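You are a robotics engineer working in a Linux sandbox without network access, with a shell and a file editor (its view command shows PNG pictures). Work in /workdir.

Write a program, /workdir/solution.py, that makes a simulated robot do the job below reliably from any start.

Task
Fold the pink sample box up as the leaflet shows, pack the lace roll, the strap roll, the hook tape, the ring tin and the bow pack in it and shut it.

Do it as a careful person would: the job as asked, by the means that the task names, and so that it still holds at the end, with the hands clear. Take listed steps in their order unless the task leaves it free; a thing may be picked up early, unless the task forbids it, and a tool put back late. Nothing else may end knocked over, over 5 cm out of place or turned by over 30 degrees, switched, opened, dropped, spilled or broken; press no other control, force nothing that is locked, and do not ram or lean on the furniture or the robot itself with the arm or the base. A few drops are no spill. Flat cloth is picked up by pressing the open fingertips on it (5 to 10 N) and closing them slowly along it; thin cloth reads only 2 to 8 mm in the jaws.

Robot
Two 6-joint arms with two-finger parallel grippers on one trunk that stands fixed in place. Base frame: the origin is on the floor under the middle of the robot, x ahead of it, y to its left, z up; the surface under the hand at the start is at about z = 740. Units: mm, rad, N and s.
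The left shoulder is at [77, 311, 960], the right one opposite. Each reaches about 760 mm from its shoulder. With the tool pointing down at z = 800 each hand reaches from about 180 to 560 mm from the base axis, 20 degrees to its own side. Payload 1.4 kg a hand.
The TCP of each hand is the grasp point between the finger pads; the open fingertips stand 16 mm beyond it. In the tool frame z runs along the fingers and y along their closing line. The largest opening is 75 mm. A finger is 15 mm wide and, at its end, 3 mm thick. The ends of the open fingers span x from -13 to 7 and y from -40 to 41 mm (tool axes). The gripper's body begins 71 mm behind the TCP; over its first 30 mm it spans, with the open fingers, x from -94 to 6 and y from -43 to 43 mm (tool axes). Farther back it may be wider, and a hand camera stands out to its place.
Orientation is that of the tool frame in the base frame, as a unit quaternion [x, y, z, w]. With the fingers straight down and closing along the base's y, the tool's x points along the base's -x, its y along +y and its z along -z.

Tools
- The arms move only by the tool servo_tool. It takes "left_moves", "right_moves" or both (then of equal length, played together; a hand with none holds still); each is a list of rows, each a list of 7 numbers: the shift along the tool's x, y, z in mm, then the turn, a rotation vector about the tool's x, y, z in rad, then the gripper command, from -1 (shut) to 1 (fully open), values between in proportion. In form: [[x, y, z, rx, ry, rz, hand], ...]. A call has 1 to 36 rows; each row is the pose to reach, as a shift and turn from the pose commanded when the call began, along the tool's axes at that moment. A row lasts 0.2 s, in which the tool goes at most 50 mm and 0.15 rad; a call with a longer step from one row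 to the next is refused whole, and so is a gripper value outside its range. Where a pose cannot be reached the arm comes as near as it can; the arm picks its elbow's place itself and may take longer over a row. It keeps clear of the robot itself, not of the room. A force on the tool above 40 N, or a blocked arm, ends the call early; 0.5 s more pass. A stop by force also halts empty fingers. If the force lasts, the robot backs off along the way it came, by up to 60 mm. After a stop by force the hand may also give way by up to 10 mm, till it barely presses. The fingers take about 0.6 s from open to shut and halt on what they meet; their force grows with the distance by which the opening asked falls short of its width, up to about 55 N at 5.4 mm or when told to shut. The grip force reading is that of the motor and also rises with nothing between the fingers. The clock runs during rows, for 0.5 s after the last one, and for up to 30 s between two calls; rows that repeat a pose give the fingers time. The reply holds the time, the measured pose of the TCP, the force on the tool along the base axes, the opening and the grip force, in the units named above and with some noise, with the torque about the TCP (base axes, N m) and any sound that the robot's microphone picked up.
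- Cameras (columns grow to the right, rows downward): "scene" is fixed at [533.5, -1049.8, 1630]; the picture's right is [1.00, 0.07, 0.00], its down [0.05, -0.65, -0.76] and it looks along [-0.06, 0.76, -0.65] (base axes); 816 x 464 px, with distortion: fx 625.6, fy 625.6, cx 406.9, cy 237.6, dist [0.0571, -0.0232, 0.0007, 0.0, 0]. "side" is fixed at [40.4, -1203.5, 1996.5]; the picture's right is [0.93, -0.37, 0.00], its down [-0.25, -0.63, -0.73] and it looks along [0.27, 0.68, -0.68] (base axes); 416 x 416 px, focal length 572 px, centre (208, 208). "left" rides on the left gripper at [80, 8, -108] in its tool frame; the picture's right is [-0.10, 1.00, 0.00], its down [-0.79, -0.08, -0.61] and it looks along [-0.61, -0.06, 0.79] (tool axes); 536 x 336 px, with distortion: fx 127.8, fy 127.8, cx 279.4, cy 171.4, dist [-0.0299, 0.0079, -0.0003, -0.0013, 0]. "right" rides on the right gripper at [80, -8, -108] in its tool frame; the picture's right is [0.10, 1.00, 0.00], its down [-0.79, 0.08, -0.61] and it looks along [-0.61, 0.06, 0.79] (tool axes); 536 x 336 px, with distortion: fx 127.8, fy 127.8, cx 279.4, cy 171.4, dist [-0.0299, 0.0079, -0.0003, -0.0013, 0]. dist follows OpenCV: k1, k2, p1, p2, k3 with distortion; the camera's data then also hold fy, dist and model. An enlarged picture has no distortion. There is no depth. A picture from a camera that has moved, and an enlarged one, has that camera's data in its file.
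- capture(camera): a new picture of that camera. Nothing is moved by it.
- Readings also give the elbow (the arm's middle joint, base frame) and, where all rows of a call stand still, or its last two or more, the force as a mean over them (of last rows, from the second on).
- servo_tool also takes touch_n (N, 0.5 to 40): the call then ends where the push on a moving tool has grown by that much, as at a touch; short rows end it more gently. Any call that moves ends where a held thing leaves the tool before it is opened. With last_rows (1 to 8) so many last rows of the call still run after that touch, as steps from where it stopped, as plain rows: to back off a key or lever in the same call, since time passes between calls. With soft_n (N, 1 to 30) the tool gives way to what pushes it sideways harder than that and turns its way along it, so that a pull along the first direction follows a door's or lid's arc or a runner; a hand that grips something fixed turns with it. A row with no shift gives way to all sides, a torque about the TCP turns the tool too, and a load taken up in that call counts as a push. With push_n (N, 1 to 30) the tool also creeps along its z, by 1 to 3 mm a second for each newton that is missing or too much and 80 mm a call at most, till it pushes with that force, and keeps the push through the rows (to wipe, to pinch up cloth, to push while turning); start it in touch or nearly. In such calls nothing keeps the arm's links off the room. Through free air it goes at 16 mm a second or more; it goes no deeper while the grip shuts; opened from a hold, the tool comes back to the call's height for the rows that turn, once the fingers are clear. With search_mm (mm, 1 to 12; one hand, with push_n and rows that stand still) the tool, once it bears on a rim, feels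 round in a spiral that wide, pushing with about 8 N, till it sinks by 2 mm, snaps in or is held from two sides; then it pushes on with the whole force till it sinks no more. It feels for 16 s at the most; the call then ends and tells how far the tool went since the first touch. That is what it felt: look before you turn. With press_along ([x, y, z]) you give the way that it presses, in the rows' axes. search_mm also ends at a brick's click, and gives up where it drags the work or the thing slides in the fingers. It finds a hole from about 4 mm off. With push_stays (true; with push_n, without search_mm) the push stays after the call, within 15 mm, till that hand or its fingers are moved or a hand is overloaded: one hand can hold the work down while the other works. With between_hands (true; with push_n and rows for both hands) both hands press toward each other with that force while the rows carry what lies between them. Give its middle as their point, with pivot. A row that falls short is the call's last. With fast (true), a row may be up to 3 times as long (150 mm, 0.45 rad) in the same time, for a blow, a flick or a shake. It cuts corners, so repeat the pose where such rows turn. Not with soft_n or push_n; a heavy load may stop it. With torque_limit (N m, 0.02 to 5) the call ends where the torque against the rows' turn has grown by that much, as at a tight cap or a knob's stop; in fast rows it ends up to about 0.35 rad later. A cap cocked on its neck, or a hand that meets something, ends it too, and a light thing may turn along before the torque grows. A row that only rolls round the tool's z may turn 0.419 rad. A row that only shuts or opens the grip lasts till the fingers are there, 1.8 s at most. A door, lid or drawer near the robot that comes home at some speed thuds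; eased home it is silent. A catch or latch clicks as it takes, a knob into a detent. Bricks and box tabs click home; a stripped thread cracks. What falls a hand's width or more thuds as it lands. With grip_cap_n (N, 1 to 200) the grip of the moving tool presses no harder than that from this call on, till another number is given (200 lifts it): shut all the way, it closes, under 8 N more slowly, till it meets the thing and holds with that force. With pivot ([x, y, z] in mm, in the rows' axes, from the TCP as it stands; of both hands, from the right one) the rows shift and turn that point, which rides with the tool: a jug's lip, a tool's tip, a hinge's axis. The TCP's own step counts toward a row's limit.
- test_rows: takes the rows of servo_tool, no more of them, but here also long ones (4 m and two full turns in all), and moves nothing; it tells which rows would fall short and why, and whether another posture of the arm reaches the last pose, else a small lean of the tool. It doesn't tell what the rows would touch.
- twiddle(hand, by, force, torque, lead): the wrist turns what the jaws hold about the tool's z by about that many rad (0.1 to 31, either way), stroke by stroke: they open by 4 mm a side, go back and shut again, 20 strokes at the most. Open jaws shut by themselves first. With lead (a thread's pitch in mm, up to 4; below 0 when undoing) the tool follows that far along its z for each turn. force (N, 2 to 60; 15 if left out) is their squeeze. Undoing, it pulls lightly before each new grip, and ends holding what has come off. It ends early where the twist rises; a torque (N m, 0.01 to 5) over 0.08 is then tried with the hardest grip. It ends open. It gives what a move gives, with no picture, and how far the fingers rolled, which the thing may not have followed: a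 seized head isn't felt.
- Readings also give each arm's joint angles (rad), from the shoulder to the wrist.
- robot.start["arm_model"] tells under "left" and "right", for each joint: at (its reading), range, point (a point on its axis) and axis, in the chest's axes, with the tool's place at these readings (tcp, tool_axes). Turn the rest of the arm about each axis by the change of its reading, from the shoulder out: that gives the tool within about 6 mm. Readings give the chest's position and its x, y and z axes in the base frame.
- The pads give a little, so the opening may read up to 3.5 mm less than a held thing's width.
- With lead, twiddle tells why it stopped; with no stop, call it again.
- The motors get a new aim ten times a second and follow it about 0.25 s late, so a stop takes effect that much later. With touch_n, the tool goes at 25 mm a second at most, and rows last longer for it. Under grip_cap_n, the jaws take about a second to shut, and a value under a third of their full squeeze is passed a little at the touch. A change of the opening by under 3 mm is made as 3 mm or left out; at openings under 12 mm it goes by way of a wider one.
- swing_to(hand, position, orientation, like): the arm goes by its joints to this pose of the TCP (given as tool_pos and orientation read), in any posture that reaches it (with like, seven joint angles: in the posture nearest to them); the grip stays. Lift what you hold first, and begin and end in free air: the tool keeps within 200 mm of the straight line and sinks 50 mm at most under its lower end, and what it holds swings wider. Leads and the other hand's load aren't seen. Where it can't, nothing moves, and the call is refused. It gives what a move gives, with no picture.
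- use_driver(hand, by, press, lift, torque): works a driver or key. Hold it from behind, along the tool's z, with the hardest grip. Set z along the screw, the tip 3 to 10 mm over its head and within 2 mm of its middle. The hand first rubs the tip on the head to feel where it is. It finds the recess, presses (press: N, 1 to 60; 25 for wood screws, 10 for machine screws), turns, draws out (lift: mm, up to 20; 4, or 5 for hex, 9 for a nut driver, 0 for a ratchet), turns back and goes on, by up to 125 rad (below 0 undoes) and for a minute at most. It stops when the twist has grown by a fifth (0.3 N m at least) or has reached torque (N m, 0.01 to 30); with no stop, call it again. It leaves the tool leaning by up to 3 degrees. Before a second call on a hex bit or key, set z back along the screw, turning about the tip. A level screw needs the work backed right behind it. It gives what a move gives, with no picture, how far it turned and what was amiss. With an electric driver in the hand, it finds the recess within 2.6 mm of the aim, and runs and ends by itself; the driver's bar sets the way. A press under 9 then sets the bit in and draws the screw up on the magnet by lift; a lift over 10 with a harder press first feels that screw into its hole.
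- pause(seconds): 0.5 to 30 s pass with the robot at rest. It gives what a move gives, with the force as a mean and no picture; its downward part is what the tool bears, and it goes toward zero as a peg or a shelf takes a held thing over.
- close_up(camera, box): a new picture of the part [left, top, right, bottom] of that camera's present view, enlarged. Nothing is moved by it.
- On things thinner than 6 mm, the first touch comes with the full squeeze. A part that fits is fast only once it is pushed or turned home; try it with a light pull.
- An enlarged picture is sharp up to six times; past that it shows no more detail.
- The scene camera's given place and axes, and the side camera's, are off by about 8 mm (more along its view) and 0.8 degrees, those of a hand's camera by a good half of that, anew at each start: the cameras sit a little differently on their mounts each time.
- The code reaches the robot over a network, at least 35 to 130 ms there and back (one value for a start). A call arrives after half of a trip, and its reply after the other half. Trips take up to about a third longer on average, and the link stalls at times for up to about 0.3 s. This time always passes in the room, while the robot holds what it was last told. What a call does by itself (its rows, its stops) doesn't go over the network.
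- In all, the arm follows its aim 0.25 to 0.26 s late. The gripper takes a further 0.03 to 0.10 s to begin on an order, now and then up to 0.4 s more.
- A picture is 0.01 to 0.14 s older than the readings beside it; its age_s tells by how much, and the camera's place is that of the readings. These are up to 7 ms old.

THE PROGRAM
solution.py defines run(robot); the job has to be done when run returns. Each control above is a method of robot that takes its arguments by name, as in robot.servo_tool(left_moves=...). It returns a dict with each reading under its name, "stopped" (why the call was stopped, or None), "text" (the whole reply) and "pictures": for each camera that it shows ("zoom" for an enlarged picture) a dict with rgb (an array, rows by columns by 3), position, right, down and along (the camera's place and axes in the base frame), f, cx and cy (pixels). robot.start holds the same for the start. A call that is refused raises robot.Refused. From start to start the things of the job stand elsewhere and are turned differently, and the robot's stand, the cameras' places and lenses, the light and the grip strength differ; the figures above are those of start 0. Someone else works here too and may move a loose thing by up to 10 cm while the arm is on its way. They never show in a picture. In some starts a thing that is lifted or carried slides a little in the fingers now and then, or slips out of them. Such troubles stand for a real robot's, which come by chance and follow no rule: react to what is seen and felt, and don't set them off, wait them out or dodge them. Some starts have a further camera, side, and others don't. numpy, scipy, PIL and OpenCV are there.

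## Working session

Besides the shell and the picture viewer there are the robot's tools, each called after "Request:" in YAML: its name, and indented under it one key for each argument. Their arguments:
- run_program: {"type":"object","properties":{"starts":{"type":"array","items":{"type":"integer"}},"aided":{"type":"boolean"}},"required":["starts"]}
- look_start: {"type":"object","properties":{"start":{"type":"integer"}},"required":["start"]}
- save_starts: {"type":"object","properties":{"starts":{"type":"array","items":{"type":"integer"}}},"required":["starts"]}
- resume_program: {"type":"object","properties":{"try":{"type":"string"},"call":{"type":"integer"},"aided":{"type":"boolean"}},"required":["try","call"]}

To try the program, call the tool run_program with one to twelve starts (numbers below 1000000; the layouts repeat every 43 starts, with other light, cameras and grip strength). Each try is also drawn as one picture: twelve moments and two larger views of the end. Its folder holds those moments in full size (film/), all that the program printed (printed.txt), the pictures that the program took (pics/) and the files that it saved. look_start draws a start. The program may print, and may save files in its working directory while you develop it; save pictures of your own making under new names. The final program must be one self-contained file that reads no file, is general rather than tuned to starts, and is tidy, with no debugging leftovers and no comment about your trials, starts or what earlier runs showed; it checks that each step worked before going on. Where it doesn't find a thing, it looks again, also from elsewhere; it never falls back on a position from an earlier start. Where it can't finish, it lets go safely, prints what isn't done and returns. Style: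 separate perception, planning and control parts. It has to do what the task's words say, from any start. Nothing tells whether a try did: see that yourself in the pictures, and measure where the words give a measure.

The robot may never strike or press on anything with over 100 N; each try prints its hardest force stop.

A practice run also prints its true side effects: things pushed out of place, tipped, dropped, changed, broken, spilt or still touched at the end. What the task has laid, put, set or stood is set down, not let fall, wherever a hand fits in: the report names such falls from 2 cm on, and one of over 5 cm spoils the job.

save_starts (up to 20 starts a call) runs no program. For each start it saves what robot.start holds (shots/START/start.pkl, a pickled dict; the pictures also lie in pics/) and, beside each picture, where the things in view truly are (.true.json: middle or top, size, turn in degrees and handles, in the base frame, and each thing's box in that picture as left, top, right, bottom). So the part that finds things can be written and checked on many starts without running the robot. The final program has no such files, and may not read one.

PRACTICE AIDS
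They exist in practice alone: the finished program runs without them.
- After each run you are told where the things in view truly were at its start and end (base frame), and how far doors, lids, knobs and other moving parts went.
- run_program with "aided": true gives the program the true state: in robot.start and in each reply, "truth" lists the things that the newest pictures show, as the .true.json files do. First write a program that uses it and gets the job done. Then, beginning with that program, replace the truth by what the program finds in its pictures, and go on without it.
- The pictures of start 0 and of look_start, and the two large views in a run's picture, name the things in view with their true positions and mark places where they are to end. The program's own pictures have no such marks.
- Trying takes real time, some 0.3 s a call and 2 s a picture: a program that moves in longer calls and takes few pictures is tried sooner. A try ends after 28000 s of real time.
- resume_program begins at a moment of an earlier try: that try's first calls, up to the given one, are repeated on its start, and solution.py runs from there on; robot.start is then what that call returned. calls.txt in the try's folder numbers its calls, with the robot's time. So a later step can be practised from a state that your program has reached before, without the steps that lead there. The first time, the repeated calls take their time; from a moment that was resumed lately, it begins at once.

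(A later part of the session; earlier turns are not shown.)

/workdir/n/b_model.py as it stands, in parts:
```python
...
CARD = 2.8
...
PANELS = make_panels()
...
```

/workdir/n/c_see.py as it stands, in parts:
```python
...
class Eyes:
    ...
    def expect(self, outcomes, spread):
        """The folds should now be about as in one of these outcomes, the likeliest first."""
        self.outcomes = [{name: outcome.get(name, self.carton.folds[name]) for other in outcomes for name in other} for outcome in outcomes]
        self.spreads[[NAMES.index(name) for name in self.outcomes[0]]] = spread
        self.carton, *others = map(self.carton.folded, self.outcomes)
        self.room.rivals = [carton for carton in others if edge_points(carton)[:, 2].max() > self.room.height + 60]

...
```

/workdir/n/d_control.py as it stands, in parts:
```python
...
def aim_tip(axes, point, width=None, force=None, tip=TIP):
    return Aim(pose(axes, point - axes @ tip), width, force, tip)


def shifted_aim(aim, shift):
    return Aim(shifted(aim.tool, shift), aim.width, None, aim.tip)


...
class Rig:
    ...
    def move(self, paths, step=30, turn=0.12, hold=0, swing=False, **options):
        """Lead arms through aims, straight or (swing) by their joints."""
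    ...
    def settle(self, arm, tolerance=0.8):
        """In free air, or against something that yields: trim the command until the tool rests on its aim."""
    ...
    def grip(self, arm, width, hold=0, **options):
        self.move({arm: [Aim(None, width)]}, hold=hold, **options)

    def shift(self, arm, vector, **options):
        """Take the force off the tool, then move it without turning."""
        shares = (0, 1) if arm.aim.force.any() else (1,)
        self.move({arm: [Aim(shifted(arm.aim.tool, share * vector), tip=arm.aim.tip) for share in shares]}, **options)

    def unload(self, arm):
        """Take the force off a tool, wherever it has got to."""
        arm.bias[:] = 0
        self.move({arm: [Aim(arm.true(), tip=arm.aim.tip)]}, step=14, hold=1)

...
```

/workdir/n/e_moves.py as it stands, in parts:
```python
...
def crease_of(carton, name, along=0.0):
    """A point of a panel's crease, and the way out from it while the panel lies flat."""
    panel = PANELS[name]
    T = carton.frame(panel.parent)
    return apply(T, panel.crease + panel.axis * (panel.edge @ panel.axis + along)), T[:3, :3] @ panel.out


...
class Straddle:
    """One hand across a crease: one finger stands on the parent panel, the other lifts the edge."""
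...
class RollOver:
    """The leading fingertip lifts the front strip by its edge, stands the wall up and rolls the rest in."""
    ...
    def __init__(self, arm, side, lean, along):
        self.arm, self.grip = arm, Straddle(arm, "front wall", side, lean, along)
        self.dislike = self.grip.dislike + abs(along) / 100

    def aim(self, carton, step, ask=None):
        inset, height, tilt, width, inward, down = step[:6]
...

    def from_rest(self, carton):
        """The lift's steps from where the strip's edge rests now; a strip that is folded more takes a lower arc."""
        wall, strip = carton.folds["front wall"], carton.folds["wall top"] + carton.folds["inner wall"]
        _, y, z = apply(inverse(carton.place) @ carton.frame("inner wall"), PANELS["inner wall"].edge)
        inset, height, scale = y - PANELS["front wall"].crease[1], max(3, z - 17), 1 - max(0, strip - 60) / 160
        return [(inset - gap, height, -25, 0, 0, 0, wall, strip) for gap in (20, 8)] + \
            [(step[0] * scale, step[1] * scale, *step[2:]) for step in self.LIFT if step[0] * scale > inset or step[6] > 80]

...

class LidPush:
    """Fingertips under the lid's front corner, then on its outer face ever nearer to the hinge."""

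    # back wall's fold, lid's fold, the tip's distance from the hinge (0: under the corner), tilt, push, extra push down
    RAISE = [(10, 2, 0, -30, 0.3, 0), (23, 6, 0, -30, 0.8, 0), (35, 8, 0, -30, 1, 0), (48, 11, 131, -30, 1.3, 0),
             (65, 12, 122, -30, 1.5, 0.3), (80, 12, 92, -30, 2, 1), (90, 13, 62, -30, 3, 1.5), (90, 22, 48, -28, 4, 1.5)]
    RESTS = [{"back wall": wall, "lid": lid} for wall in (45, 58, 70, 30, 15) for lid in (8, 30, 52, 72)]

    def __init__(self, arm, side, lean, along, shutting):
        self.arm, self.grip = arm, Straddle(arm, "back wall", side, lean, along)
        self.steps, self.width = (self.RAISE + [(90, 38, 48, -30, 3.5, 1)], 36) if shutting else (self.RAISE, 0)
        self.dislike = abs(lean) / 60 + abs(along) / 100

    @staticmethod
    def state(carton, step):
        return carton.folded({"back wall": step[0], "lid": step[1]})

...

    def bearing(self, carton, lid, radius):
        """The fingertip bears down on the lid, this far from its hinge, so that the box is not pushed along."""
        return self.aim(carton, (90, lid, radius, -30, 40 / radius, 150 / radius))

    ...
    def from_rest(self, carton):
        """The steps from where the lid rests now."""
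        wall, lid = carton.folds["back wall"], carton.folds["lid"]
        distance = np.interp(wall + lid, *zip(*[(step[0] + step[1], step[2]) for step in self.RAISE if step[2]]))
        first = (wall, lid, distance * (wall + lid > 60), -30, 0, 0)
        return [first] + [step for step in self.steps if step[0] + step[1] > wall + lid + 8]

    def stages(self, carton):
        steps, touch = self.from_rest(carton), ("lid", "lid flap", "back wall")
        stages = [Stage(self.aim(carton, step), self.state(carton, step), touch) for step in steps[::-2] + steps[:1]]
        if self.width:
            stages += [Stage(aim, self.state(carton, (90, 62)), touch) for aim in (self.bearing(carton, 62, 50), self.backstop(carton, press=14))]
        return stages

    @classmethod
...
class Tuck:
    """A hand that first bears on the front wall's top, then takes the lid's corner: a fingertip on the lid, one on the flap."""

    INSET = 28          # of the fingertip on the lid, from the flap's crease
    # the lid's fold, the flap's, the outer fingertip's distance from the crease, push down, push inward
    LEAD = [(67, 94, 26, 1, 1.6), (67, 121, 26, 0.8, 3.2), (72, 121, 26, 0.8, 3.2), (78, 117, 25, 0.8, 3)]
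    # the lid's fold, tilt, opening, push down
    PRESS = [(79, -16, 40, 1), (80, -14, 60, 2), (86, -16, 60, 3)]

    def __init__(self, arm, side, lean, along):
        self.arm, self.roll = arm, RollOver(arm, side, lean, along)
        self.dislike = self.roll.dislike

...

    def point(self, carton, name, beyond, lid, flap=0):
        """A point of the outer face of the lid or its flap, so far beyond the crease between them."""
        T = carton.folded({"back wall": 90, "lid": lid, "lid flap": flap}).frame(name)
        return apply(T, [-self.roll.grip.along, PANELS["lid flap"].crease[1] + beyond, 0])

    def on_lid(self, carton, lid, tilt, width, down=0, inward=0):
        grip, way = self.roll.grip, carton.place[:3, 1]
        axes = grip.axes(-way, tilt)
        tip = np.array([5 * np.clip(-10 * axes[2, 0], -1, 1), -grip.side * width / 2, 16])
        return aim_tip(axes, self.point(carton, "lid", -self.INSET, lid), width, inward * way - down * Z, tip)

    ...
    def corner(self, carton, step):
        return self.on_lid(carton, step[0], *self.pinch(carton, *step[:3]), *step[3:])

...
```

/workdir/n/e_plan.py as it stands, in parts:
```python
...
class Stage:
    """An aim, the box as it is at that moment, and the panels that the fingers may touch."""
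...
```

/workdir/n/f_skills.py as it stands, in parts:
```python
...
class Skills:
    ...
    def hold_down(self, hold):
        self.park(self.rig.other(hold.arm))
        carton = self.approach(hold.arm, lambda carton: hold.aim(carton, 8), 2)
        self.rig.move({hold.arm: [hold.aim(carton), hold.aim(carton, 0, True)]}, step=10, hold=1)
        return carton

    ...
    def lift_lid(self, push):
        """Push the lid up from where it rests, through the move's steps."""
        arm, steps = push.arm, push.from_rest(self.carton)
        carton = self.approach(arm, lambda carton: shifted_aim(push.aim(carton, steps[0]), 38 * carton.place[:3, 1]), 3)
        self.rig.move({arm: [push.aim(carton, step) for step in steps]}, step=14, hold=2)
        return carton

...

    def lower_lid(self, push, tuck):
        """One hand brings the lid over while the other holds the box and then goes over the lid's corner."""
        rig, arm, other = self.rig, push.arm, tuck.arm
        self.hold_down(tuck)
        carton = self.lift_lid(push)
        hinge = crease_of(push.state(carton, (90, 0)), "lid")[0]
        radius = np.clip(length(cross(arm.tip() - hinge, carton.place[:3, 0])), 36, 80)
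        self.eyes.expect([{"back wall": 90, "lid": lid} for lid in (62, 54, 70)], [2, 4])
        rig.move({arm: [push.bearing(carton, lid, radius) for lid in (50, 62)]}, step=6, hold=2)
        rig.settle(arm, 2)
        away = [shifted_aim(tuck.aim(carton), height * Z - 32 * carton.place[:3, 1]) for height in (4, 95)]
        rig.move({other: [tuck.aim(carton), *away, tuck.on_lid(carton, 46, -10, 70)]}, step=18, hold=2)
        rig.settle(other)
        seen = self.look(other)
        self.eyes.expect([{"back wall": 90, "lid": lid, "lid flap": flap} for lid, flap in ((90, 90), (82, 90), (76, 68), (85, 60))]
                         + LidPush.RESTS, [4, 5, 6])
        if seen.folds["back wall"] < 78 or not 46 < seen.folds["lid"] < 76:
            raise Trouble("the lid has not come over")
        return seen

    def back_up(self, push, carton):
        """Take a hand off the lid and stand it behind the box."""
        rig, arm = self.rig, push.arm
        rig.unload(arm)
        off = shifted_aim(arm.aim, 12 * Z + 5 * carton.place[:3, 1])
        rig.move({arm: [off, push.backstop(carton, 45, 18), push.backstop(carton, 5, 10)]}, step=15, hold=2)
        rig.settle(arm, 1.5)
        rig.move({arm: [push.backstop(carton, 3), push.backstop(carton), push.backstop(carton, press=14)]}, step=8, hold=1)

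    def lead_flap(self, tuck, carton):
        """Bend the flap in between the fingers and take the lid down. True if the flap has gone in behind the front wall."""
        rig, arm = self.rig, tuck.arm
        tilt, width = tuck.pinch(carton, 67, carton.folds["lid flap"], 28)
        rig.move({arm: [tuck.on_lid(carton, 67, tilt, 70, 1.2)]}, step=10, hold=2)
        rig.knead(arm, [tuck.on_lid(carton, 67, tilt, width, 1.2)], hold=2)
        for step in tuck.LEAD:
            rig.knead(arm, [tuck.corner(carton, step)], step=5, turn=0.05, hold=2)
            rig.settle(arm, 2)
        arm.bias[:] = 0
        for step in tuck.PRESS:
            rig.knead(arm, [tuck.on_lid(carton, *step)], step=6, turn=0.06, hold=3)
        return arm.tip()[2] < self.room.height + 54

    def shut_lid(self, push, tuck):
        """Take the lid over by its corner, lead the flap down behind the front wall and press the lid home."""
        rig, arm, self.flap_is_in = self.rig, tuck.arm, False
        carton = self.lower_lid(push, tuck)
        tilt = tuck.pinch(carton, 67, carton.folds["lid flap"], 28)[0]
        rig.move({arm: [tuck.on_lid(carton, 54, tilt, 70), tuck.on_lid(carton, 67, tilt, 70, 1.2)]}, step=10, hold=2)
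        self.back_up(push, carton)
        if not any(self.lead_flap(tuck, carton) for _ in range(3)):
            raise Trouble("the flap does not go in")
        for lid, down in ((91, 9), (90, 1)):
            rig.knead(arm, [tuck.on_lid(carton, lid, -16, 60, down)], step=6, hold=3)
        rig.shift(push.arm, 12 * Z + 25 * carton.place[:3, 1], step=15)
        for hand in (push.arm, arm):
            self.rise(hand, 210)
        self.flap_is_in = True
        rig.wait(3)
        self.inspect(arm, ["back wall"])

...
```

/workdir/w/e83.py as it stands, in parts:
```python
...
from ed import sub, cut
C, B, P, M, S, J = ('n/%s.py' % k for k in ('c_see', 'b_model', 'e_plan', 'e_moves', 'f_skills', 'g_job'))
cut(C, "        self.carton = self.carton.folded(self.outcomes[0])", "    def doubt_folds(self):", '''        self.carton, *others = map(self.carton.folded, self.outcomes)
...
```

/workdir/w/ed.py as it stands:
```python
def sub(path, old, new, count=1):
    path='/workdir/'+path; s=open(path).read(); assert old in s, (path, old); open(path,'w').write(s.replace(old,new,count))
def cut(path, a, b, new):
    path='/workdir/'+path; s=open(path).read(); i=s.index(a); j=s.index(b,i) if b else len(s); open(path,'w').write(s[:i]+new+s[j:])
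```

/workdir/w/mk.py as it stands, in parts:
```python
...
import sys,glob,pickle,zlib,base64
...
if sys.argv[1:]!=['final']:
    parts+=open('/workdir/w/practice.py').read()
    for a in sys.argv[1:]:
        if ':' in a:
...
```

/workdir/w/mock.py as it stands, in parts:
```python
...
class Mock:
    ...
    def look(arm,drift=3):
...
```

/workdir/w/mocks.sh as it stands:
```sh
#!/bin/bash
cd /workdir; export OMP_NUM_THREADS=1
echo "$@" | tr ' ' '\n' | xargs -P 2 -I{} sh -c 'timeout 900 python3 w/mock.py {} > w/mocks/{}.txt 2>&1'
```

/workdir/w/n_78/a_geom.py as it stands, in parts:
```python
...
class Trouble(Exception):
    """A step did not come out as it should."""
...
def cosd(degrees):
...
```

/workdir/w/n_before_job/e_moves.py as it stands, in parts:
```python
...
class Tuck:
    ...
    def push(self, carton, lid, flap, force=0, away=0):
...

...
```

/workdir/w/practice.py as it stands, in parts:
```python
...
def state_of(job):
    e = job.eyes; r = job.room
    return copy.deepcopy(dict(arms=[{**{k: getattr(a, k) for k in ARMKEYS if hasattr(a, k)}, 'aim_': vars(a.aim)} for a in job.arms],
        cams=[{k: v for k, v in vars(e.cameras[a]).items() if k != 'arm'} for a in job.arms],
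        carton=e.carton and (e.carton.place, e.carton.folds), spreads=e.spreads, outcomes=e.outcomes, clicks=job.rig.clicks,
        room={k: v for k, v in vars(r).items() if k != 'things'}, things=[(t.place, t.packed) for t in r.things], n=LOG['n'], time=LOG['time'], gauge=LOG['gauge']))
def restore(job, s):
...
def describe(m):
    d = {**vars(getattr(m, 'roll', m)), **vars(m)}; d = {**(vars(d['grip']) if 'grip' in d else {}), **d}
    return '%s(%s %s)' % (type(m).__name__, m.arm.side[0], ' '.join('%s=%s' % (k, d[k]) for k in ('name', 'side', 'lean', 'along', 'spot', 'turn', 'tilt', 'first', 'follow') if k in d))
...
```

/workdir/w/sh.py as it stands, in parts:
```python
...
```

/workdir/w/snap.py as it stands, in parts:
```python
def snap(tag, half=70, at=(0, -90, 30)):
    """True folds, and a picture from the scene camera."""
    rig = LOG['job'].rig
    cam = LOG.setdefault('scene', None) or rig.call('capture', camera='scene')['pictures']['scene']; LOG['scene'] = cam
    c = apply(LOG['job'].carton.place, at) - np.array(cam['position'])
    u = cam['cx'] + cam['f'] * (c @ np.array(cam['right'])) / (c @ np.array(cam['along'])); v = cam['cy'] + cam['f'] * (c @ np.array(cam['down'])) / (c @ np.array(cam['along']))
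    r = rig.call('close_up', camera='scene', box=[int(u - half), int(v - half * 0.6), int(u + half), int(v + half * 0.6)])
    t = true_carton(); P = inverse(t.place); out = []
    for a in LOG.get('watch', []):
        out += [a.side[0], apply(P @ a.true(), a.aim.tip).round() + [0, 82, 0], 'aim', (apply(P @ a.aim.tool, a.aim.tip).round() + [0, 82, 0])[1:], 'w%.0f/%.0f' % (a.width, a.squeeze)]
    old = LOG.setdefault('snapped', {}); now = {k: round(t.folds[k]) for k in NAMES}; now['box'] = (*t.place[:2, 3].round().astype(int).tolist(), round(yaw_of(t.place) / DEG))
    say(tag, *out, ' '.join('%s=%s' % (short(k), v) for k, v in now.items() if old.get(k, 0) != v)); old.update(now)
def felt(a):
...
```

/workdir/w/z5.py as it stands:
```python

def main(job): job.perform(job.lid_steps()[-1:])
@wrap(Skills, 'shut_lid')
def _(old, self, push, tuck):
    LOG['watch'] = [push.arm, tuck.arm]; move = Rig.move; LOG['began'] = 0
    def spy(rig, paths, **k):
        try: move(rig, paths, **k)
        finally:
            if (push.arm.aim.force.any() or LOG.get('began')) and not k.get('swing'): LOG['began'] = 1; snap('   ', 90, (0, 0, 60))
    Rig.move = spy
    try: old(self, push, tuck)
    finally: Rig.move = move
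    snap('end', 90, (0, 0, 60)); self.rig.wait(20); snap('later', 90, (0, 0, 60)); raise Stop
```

View /workdir/w/m.png

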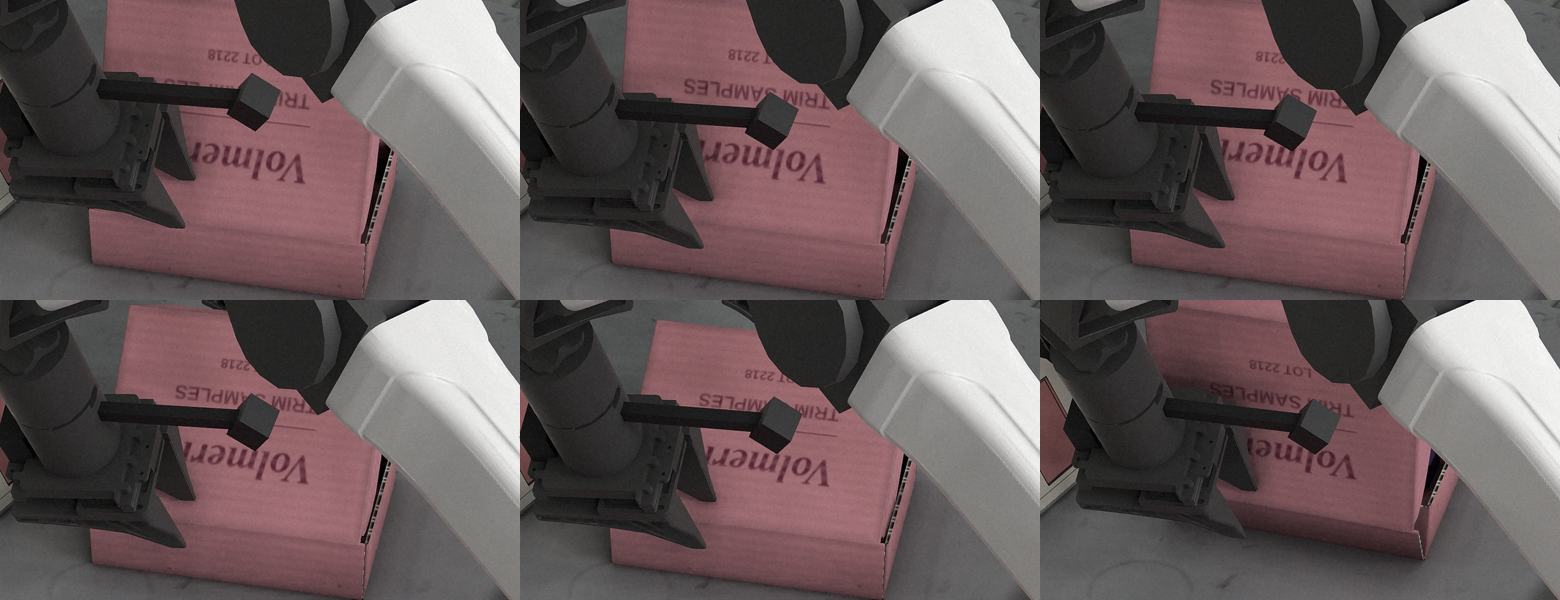

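```bash
cd /workdir; cat > w/e84.py <<'EOF'
import sys; sys.path.insert(0, '/workdir/w')
from ed import sub, cut
C, B, P, M, S, J = ('n/%s.py' % k for k in ('c_see', 'b_model', 'e_plan', 'e_moves', 'f_skills', 'g_job'))
sub(M, "class LidPush:", '''class Chock:
    """One fingertip pressed on the table and the other one against a wall, so that the box cannot slide that way."""

    TILT, WIDTH = -40, 36

    def __init__(self, grip):
        self.grip = grip

    def aim(self, carton, height=0, pressing=False):
        crease, out = crease_of(carton, self.grip.name, self.grip.along)
        axes = self.grip.axes(out, self.TILT)
        tip = [5 * np.clip(-10 * axes[2, 0], -1, 1), (self.WIDTH / 2 + 3) * self.grip.side, 16]
        away = (self.WIDTH + 6) * cosd(self.TILT) + min(1.3 * height, 30)
        return aim_tip(axes, crease + out * away + Z * (height - CARD / 2), self.WIDTH, -Z * 14 * pressing, tip)


class LidPush:''')
sub(M, '''    RESTS = [{"back wall": wall''', '''    SHUT = [(90, lid, 50, -30, 4, 0.5) for lid in (20, 31, 42, 53, 63, 72)]
    RESTS = [{"back wall": wall''')
sub(M, """        self.steps, self.width = (self.RAISE + [(90, 38, 48, -30, 3.5, 1)], 36) if shutting else (self.RAISE, 0)
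""", """        self.steps, self.width = (self.RAISE[:-1], Chock.WIDTH) if shutting else (self.RAISE, 0)
        self.chock = Chock(self.grip) if shutting else None
""")
cut(M, "    def bearing(self, carton, lid, radius):", "    def from_rest(self, carton):", "")
cut(M, "        if self.width:\n            stages += [Stage(aim", "        return stages\n", """        if self.chock:
            aims = self.aim(carton, self.SHUT[-1]), self.chock.aim(carton, 0, True)
            stages += [Stage(aim, self.state(carton, self.SHUT[-1]), touch) for aim in aims]
""")
cut(M, '''    """A hand that first bears on the front wall's top''', "    INSET = 28", '''    """A hand that first chocks the box in front, then takes the lid's corner: a fingertip on the lid, one on the flap."""

''')
cut(M, "        self.arm, self.roll = arm, RollOver(arm, side, lean, along)", "    def point(self, carton, name, beyond", """        self.arm, self.grip = arm, Straddle(arm, "front wall", side, lean, along)
        self.aim, self.dislike = Chock(self.grip).aim, self.grip.dislike + abs(along) / 100

""")
sub(M, "[-self.roll.grip.along, PANELS", "[-self.grip.along, PANELS")
sub(M, "grip, way = self.roll.grip, carton.place[:3, 1]", "grip, way = self.grip, carton.place[:3, 1]")
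cut(S, "    def lower_lid(self, push, tuck):", "    def lead_flap(self, tuck, carton):", '''    def lower_lid(self, push, tuck):
        """One hand brings the lid over while the other chocks the box and then goes over the lid's corner."""
        rig, arm, other = self.rig, push.arm, tuck.arm
        self.hold_down(tuck)
        carton = self.lift_lid(push)
        self.eyes.expect([{"back wall": 90, "lid": lid} for lid in (72, 62, 82)] + LidPush.RESTS[1::2], [2, 4])
        for step in push.SHUT:
            if sum(step[:2]) > carton.folds["back wall"] + carton.folds["lid"]:
                rig.move({arm: [push.aim(carton, step)]}, step=6, hold=1)
                rig.settle(arm, 3)
        rig.move({other: [tuck.aim(carton), tuck.aim(carton, 6)]}, step=10)
        rig.move({other: [tuck.aim(carton, 24), tuck.aim(carton, 115), tuck.on_lid(carton, 46, -10, 70)]}, step=18, hold=2)
        rig.settle(other)
        seen = self.look(other, 6)
        self.eyes.expect([{"back wall": 90, "lid": lid, "lid flap": flap} for lid, flap in ((90, 90), (82, 90), (76, 68), (85, 60))]
                         + LidPush.RESTS, [4, 5, 6])
        if seen.folds["back wall"] < 78 or seen.folds["lid"] < 48:
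            raise Trouble("the lid has not come over")
        return seen

    def back_up(self, push, carton):
        """Take a hand off the lid and chock the box from behind with it."""
        rig, arm, chock = self.rig, push.arm, push.chock
        rig.unload(arm)
        off = shifted_aim(arm.aim, 14 * Z + 3 * carton.place[:3, 1])
        rig.move({arm: [off, chock.aim(carton, 48), chock.aim(carton, 22), chock.aim(carton, 8)]}, step=12, hold=2)
        rig.settle(arm, 2)
        rig.move({arm: [chock.aim(carton), chock.aim(carton, 0, True)]}, step=8, hold=1)

''')
sub(S, """        rig.move({arm: [tuck.on_lid(carton, 54, tilt, 70), tuck.on_lid(carton, 67, tilt, 70, 1.2)]}, step=10, hold=2)
""", """        rig.move({arm: [tuck.on_lid(carton, 54, tilt, 70), tuck.on_lid(carton, 66, tilt, 70, 1.2)]}, step=10, hold=2)
""")
sub(S, """        rig.shift(push.arm, 12 * Z + 25 * carton.place[:3, 1], step=15)
""", """        rig.move({push.arm: [push.chock.aim(carton, height) for height in (0, 24)]}, step=15)
""")
sub('w/practice.py', "room={k: v for k, v in vars(r).items() if k != 'things'}", "room={k: v for k, v in vars(r).items() if k not in ('things', 'rivals')}")
sub('w/practice.py', "d = {**vars(getattr(m, 'roll', m)), **vars(m)}", "d = dict(vars(m))")
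sub('w/snap.py', "'w%.0f/%.0f' % (a.width, a.squeeze)]", "'w%.0f/%.0f' % (a.width, a.squeeze), 'F', (P[:3, :3] @ felt(a))[1:]]")
EOF
python3 w/e84.py && bash w/mocks.sh 0 8; tail -n 3 w/mocks/0.txt w/mocks/8.txt | cut -c1-200; python3 w/mk.py w/snap.py w/z5.py 78:4:970 73:8:793
```

```text
==> w/mocks/0.txt <==
786/1577s == state: shutting the lid
786/1577s >> shut_lid LidPush(r name=back wall side=-1 lean=16 along=-25) Tuck(l name=front wall side=1 lean=-8 along=-30) cost 1.9
cpu 49.02545380592346 calls 859 looks 108

==> w/mocks/8.txt <==
806/1625s == state: shutting the lid
806/1625s >> shut_lid LidPush(l name=back wall side=1 lean=16 along=25) Tuck(r name=front wall side=-1 lean=-8 along=30) cost 1.9
cpu 71.1799111366272 calls 879 looks 106
```

Request:
resume_program:
  try: "073_start8"
  call: 793
  aided: true

```text
start 8: the program ran to its end; ended at 1561 s after 124 calls; force stops 0; side effects: none; picture: runs/081_start8/film.png
truly, at the start (base frame, mm): pink sample box middle [437.0, 170.0, 741.0], turned 17.0 degrees; lace roll middle [688.0, 434.0, 752.0], turned 0.0 degrees; pink sample box inside top [436.0, 172.0, 743.0], turned 17.0 degrees; strap roll middle [524.0, 506.0, 749.0], turned -83.0 degrees; hook tape middle [338.0, -212.0, 754.0], turned -118.0 degrees; ring tin middle [365.0, -137.0, 750.0], turned -81.0 degrees; bow pack middle [412.0, -317.0, 751.0], turned -5.0 degrees; pink sample box left back ear middle [288.0, 232.0, 741.0], turned to 0.0 degrees (shut 90.0, open 0.0); pink sample box left side middle [318.0, 133.0, 741.0], turned to 0.0 degrees (shut 90.0, open 0.0); pink sample box back wall middle [406.0, 270.0, 741.0], turned to -0.0 degrees (shut 90.0, open 0.0); pink sample box left front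 ear middle [350.0, 31.0, 741.0], turned to -0.0 degrees (shut 90.0, open 0.0); pink sample box left lid wing middle [266.0, 333.0, 741.0], turned to 0.0 degrees (shut 90.0, open 0.0); pink sample box lid middle [376.0, 364.0, 741.0], turned to -0.0 degrees (shut 90.0, open 0.0); pink sample box front wall middle [468.0, 71.0, 741.0], turned to -0.0 degrees (shut 90.0, open 0.0); pink sample box right back ear middle [524.0, 306.0, 741.0], turned to 0.0 degrees (shut 90.0, open 0.0); pink sample box wall top middle [476.0, 46.0, 741.0], turned to -0.0 degrees (shut 90.0, open 0.0)
truly, at the end (base frame, mm): pink sample box middle [513.0, -41.0, 741.0], turned 5.0 degrees; lace roll middle [577.0, -71.0, 755.0], turned -74.0 degrees; pink sample box inside top [513.0, -40.0, 743.0], turned 5.0 degrees; strap roll middle [460.0, -11.0, 752.0], turned 3.0 degrees; hook tape middle [563.0, 1.0, 757.0], turned -31.0 degrees; ring tin middle [514.0, -32.0, 753.0], turned -13.0 degrees; bow pack middle [464.0, -78.0, 754.0], turned 6.0 degrees; pink sample box wall top middle [520.0, -119.0, 787.0], turned to 83.4 degrees (shut 90.0, open 0.0); pink sample box front wall middle [521.0, -123.0, 764.0], turned to 89.4 degrees (shut 90.0, open 0.0); pink sample box inner wall middle [520.0, -116.0, 765.0], turned to 95.7 degrees (shut 90.0, open 0.0); pink sample box lid flap middle [520.0, -111.0, 762.0], turned to 85.8 degrees (shut 90.0, open 0.0); pink sample box left side middle [412.0, -50.0, 764.0], turned to 89.6 degrees (shut 90.0, open 0.0); pink sample box left lid wing middle [416.0, -46.0, 766.0], turned to 87.9 degrees (shut 90.0, open 0.0); pink sample box lid middle [513.0, -35.0, 783.0], turned to 94.1 degrees (shut 90.0, open 0.0); pink sample box left back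 ear middle [430.0, 29.0, 764.0], turned to 91.0 degrees (shut 90.0, open 0.0); pink sample box right lid wing middle [610.0, -28.0, 766.0], turned to 88.6 degrees (shut 90.0, open 0.0)
truly, parts that move: pink sample box left back ear turns from 90 (shut) to 0 (open) degrees: 0 at the start, 0 to 92.1 on the way, 91 at the end; pink sample box left side turns from 90 (shut) to 0 (open) degrees: 0 at the start, 0 to 89.6 on the way, 89.6 at the end; pink sample box back wall turns from 90 (shut) to 0 (open) degrees: -0 at the start, -0 to 90.7 on the way, 88.3 at the end; pink sample box left front ear turns from 90 (shut) to 0 (open) degrees: -0 at the start, -0 to 90.8 on the way, 89.6 at the end; pink sample box left lid wing turns from 90 (shut) to 0 (open) degrees: 0 at the start, 0 to 87.9 on the way, 87.9 at the end; pink sample box lid turns from 90 (shut) to 0 (open) degrees: -0 at the start, -0 to 94.1 on the way, 94.1 at the end; pink sample box front wall turns from 90 (shut) to 0 (open) degrees: -0 at the start, -0 to 90.5 on the way, 89.4 at the end; pink sample box right back ear turns from 90 (shut) to 0 (open) degrees: 0 at the start, 0 to 92.1 on the way, 91 at the end
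917/1561s FINISHED stop
```

```bash
cd /workdir; cat runs/081_start8/log.txt | cut -c1-215
```

```text
793/0s == state: shutting the lid
793/0s >> shut_lid LidPush(l name=back wall side=1 lean=8 along=25) Tuck(r name=front wall side=-1 lean=-8 along=30) cost 2.2
796/1419s  see r  0.98/212/0.00 (499 -32 17) fw=87 wt=84 iw=97 bw=43 lid=5 lf=68 rs=90 rfe=91 rbe=86 rlw=89 ls=90 lfe=93 lbe=87 llw=88 | err [1.  2.3 0.4] 0.1 fw:-2 lfe:+3 0.5s
802/1429s  see l  1.02/69/0.00 (501 -32 18)  | err [ 2.5  2.2 -0.4] 0.8 fw:-2 lf:+2 lfe:+3 0.5s
805/1435s NOTE ['taken']
806/1435s     l [ 27. 149. 104.] aim [153. 107.] w35/0 F [-1.1 -0.8] r [-27. -29.   4.] aim [-30.   0.] w35/0 F [  0.1 -15.5] fw=89 wt=83 iw=96 bw=90 lid=13 lf=66 rs=89 rbe=90 rlw=89 ls=89 lfe=90 lbe=88 box=(500, -3
808/1437s     l [ 17. 151.  90.] aim [155.  93.] w35/0 F [-1.7 -0.2] r [-21. -28.   4.] aim [-29.   0.] w35/0 F [  0.2 -15.5] bw=91 lid=14 lbe=90 box=(505, -36, 13)
810/1438s     l [ 16. 154.  91.] aim [155.  93.] w35/0 F [-1.7 -0.1] r [-21. -28.   4.] aim [-29.   0.] w35/0 F [  0.2 -15.5] bw=90 lid=12
812/1440s     l [ 17. 148.  89.] aim [146.  90.] w35/0 F [-2.6 -1.9] r [-21. -28.   4.] aim [-29.   0.] w35/0 F [  0.2 -15.5] bw=91 lid=17
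814/1441s     l [ 17. 147.  89.] aim [146.  90.] w35/0 F [-2.6 -1.7] r [-21. -28.   4.] aim [-29.   0.] w35/0 F [  0.2 -15.5] lid=18
816/1442s     l [ 15. 150.  78.] aim [139.  84.] w35/0 F [-4.4 -2.4] r [-20. -28.   4.] aim [-29.   0.] w35/0 F [  0.3 -15.5] lid=19 box=(506, -36, 12)
818/1444s     l [ 15. 147.  77.] aim [139.  84.] w35/0 F [-4.3 -1.1] r [-19. -28.   4.] aim [-29.   0.] w34/0 F [  0.3 -15.6] lid=23 rbe=91 lbe=91 box=(507, -36, 11)
820/1445s     l [ 15. 146.  78.] aim [139.  84.] w35/0 F [-5.2 -0.7] r [-20. -28.   4.] aim [-29.   0.] w34/0 F [  0.3 -15.6] fw=90 lid=24 box=(508, -36, 11)
822/1446s     l [ 15. 143.  82.] aim [139.  84.] w35/0 F [-5.3 -0.8] r [-20. -28.   4.] aim [-29.   0.] w34/0 F [  0.3 -15.6] lid=25 lfe=91
824/1448s     l [ 16. 141.  76.] aim [134.  77.] w35/0 F [-5.8 -2.2] r [-20. -27.   4.] aim [-28.   0.] w34/0 F [  0.3 -15.6] lid=33 rbe=92 lbe=92 box=(508, -37, 11)
826/1449s     l [ 15. 137.  73.] aim [134.  77.] w35/0 F [-5.  -1.4] r [-19. -27.   4.] aim [-28.   0.] w34/0 F [  0.3 -15.6] lid=41 box=(509, -37, 10)
828/1450s     l [ 15. 138.  73.] aim [134.  77.] w35/0 F [-4.9 -1.3] r [-19. -27.   4.] aim [-28.   0.] w34/0 F [  0.3 -15.6] 
830/1452s     l [ 15. 138.  74.] aim [134.  77.] w35/0 F [-4.7 -1.2] r [-19. -27.   4.] aim [-28.   0.] w34/0 F [  0.3 -15.6] lid=40
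832/1453s     l [ 15. 131.  71.] aim [128.  70.] w35/0 F [-4.3 -2.4] r [-20. -28.   4.] aim [-29.   0.] w35/0 F [  0.3 -15.6] lid=49 lfe=90 box=(509, -36, 10)
834/1454s     l [ 15. 130.  69.] aim [128.  70.] w35/0 F [-3.9 -2.1] r [-19. -28.   4.] aim [-29.   0.] w35/0 F [  0.3 -15.4] lid=54
836/1456s     l [ 15. 129.  68.] aim [128.  70.] w35/0 F [-3.5 -1.7] r [-20. -28.   4.] aim [-29.   0.] w35/0 F [  0.3 -15.5] lid=55 lf=65
838/1457s     l [ 15. 129.  69.] aim [128.  70.] w35/0 F [-3.3 -1.6] r [-20. -28.   4.] aim [-29.   0.] w35/0 F [  0.3 -15.5] lid=56
840/1458s     l [ 15. 127.  65.] aim [125.  63.] w35/0 F [-3.3 -2.8] r [-19. -28.   4.] aim [-29.   0.] w35/0 F [  0.3 -15.4] lid=62
842/1459s     l [ 15. 127.  65.] aim [125.  63.] w35/0 F [-3.6 -3.3] r [-19. -28.   4.] aim [-29.   0.] w35/0 F [  0.3 -15.4] 
844/1461s     l [ 15. 127.  65.] aim [125.  63.] w35/0 F [-3.9 -3.8] r [-19. -28.   4.] aim [-29.   0.] w35/0 F [  0.3 -15.4] 
846/1462s     l [ 15. 126.  65.] aim [125.  63.] w35/0 F [-3.9 -4.2] r [-19. -28.   4.] aim [-29.   0.] w35/0 F [  0.3 -15.4] 
848/1465s     l [ 14. 128.  66.] aim [130.  63.] w35/0 F [-3.2 -4. ] r [-17. -34.   5.] aim [-34.   6.] w36/0 F [ 0.2 -0.8] fw=89 lid=61 box=(510, -40, 9)
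850/1468s     l [ 14. 127.  66.] aim [133.  63.] w36/0 F [-2.2 -3.6] r [-36.  83. 135.] aim [ 82. 134.] w70/0 F [ 0.3 -0.4] lid=60 llw=88 box=(510, -43, 9)
852/1470s     l [ 15. 128.  66.] aim [134.  63.] w36/1 F [-2.1 -3.5] r [-37.  83. 130.] aim [ 83. 134.] w70/0 F [0.3 0.4] box=(510, -44, 9)
854/1471s     l [ 14. 128.  66.] aim [134.  63.] w36/0 F [-2.1 -3.6] r [-36.  82. 133.] aim [ 83. 134.] w70/0 F [ 0.4 -0. ] 
856/1472s     l [ 14. 128.  66.] aim [134.  63.] w36/0 F [-2.2 -3.6] r [-33.  83. 136.] aim [ 83. 134.] w70/0 F [ 0.6 -0.9] 
857/1472s  see r  0.87/120/0.01 (509 -41 8) bw=90 lid=84 | err [-0.1  3.  -0.7] -0.1 lid:+24 lf:+3 rbe:-5 lbe:-4 2.0s
859/1477s     l [ 14. 127.  66.] aim [134.  63.] w35/0 F [-1.9 -3.4] r [-29.  54.  97.] aim [53. 98.] w70/0 F [-0.1 -1.1] lid=66
861/1478s     l [ 16. 129.  68.] aim [127.  66.] w35/0 F [-0.3 -0.4] r [-29.  54.  97.] aim [53. 98.] w70/0 F [-0.1 -1.1] rbe=91 lbe=91
863/1482s     l [ 27. 209.   8.] aim [209.   7.] w35/0 F [-0.1 -0.1] r [-29.  54.  97.] aim [53. 98.] w70/0 F [-0.1 -1. ] 
865/1486s     l [ 27. 198.   1.] aim [199.  -1.] w35/0 F [ -0.  -14.5] r [-29.  54.  97.] aim [53. 98.] w70/1 F [-0.1 -1. ] bw=90 rbe=90
867/1487s     l [ 27. 198.   1.] aim [199.  -1.] w35/0 F [ -0.  -14.5] r [-29.  54.  95.] aim [52. 96.] w70/1 F [-0.1 -1.1] lid=67
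869/1488s     l [ 31. 202.   1.] aim [202.  -1.] w35/0 F [ -0.  -14.5] r [-28.  53.  95.] aim [57. 96.] w48/0 F [ 0.7 -1.2] lid=69 lf=67 box=(509, -48, 10)
871/1490s     l [ 25. 192.   1.] aim [192.  -1.] w34/0 F [ -0.  -14.5] r [-30.  46.  96.] aim [45. 96.] w39/0 F [ 1.5 -1.2] bw=89 lid=72 lf=75 rbe=89 lbe=89 box=(509, -37, 8)
873/1492s     l [ 25. 192.   1.] aim [192.  -1.] w34/0 F [ -0.  -14.5] r [-30.  46.  95.] aim [45. 96.] w39/0 F [ 1.  -0.6] lid=73
875/1493s     l [ 25. 192.   1.] aim [192.  -1.] w34/0 F [ -0.  -14.5] r [-30.  45.  95.] aim [45. 96.] w39/0 F [ 1.1 -0.8] lid=72
877/1495s     l [ 24. 193.   1.] aim [193.  -1.] w34/0 F [ -0.1 -14.5] r [-27.  44. 100.] aim [45. 96.] w29/0 F [ 3.4 -1.9] bw=84 lid=73 lf=95 box=(508, -38, 7)
879/1496s     l [ 24. 193.   1.] aim [193.  -1.] w34/0 F [ -0.1 -14.5] r [-28.  44.  96.] aim [45. 96.] w29/1 F [ 3.5 -1.8] bw=85 lid=74 lf=97
881/1498s     l [ 24. 193.   1.] aim [193.  -1.] w34/0 F [ -0.1 -14.5] r [-28.  41.  84.] aim [41. 86.] w30/1 F [ 3.4 -1.4] bw=86 lid=79 lf=98
883/1499s     l [ 24. 193.   1.] aim [193.  -1.] w34/0 F [ -0.1 -14.5] r [-28.  41.  85.] aim [41. 86.] w29/1 F [ 3.2 -1.2] 
885/1501s     l [ 25. 193.   1.] aim [193.  -1.] w34/0 F [ -0.  -14.5] r [-28.  38.  71.] aim [38. 73.] w30/2 F [ 2.9 -1.2] lid=84 lf=95
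887/1504s     l [ 24. 193.   1.] aim [194.  -1.] w35/0 F [ -0.  -14.5] r [-28.  37.  71.] aim [37. 71.] w40/0 F [ 0.3 -1.6] lf=91 box=(507, -38, 6)
889/1506s     l [ 24. 193.   1.] aim [194.  -1.] w35/0 F [  0.  -14.5] r [-30.  39.  67.] aim [36. 69.] w60/0 F [-0.4 -1.9] lid=85
891/1508s     l [ 24. 193.   1.] aim [194.  -1.] w35/0 F [ -0.  -14.5] r [-30.  36.  51.] aim [34. 56.] w60/0 F [-0.4 -2.1] bw=88 lid=92 lf=88 rbe=90 lbe=90
893/1511s     l [ 24. 193.   1.] aim [194.  -1.] w35/0 F [  0.  -14.5] r [-29.  35.  45.] aim [34. 45.] w60/2 F [ 0.3 -9.7] bw=89 lid=93 lf=87 rbe=92 lbe=92
895/1514s     l [ 24. 193.   1.] aim [194.  -1.] w35/0 F [ -0.  -14.5] r [-29.  34.  46.] aim [34. 47.] w59/0 F [ 0.1 -1.1] bw=88 lid=94 lf=86 rbe=91 lbe=91
897/1516s     l [ 21. 224.  24.] aim [224.  23.] w35/0 F [-0.1 -0.1] r [-29.  34.  46.] aim [34. 47.] w59/0 F [ 0.1 -1.1] 
899/1517s     l [ 20. 224.  36.] aim [224.  35.] w35/0 F [-0.6 -0.7] r [-29.  34.  46.] aim [34. 47.] w59/0 F [ 0.1 -1.2] 
901/1519s     l [ -6. 215. 143.] aim [215. 145.] w35/0 F [-0.1  0.1] r [-29.  34.  46.] aim [34. 47.] w59/0 F [ 0.1 -1.1] ls=90
903/1520s     l [ -5. 215. 142.] aim [215. 145.] w35/0 F [0.4 0.6] r [-28.  34.  59.] aim [34. 59.] w59/0 F [ 0.  -0.1] 
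905/1522s     l [ -5. 215. 142.] aim [215. 145.] w35/0 F [0.4 0.6] r [-21.   6. 210.] aim [  5. 210.] w59/0 F [ 0.2 -0.1] 
906/1525s route left cost 2.7
908/1527s     l [ -5. 215. 142.] aim [215. 145.] w35/0 F [0.3 0.6] r [-20.   6. 210.] aim [  5. 210.] w59/0 F [ 0.2 -0.2] 
911/1532s     l [-206.  561.  214.] aim [563. 214.] w75/0 F [ 0.9 -0.1] r [-21.   5. 209.] aim [  5. 210.] w59/0 F [0.3 0.1] 
914/1537s  see r  1.00/217/0.01 (508 -37 5) lid=91 llw=92 | err [1.7 1.4 0.2] -0.4 fw:-2 lid:-3 lf:-19 lfe:+3 lbe:-3 llw:+4 2.6s
915/1537s end l [-206.  561.  214.] aim [563. 214.] w75/0 F [ 0.9 -0.1] r [-86. -44. 128.] aim [-42. 128.] w75/0 F [ 1.3 -1. ] 
917/1561s later l [-207.  561.  214.] aim [563. 214.] w75/0 F [0.9 0. ] r [-86. -44. 129.] aim [-42. 128.] w75/0 F [ 1.4 -1.1] 
917/1561s FINISHED stop
917/1561s == state: shutting the lid
```

```bash
cd /workdir; python3 w/sh.py 81:8:857 81:8:914 2>&1 | tail -3
```

```text
81:8:857 fit 56/0.87/0.01 true 39/0.69/0.04 [('lid', 84, 60, 5), ('rfe', 91, 0, 0), ('rbe', 86, 92, 0), ('lbe', 87, 92, 0)]
81:8:914 fit 137/1.00/0.01 true 100/0.92/0.02 [('lf', 67, 86, 20), ('rfe', 91, 0, 0), ('rbe', 86, 91, 0)]
```

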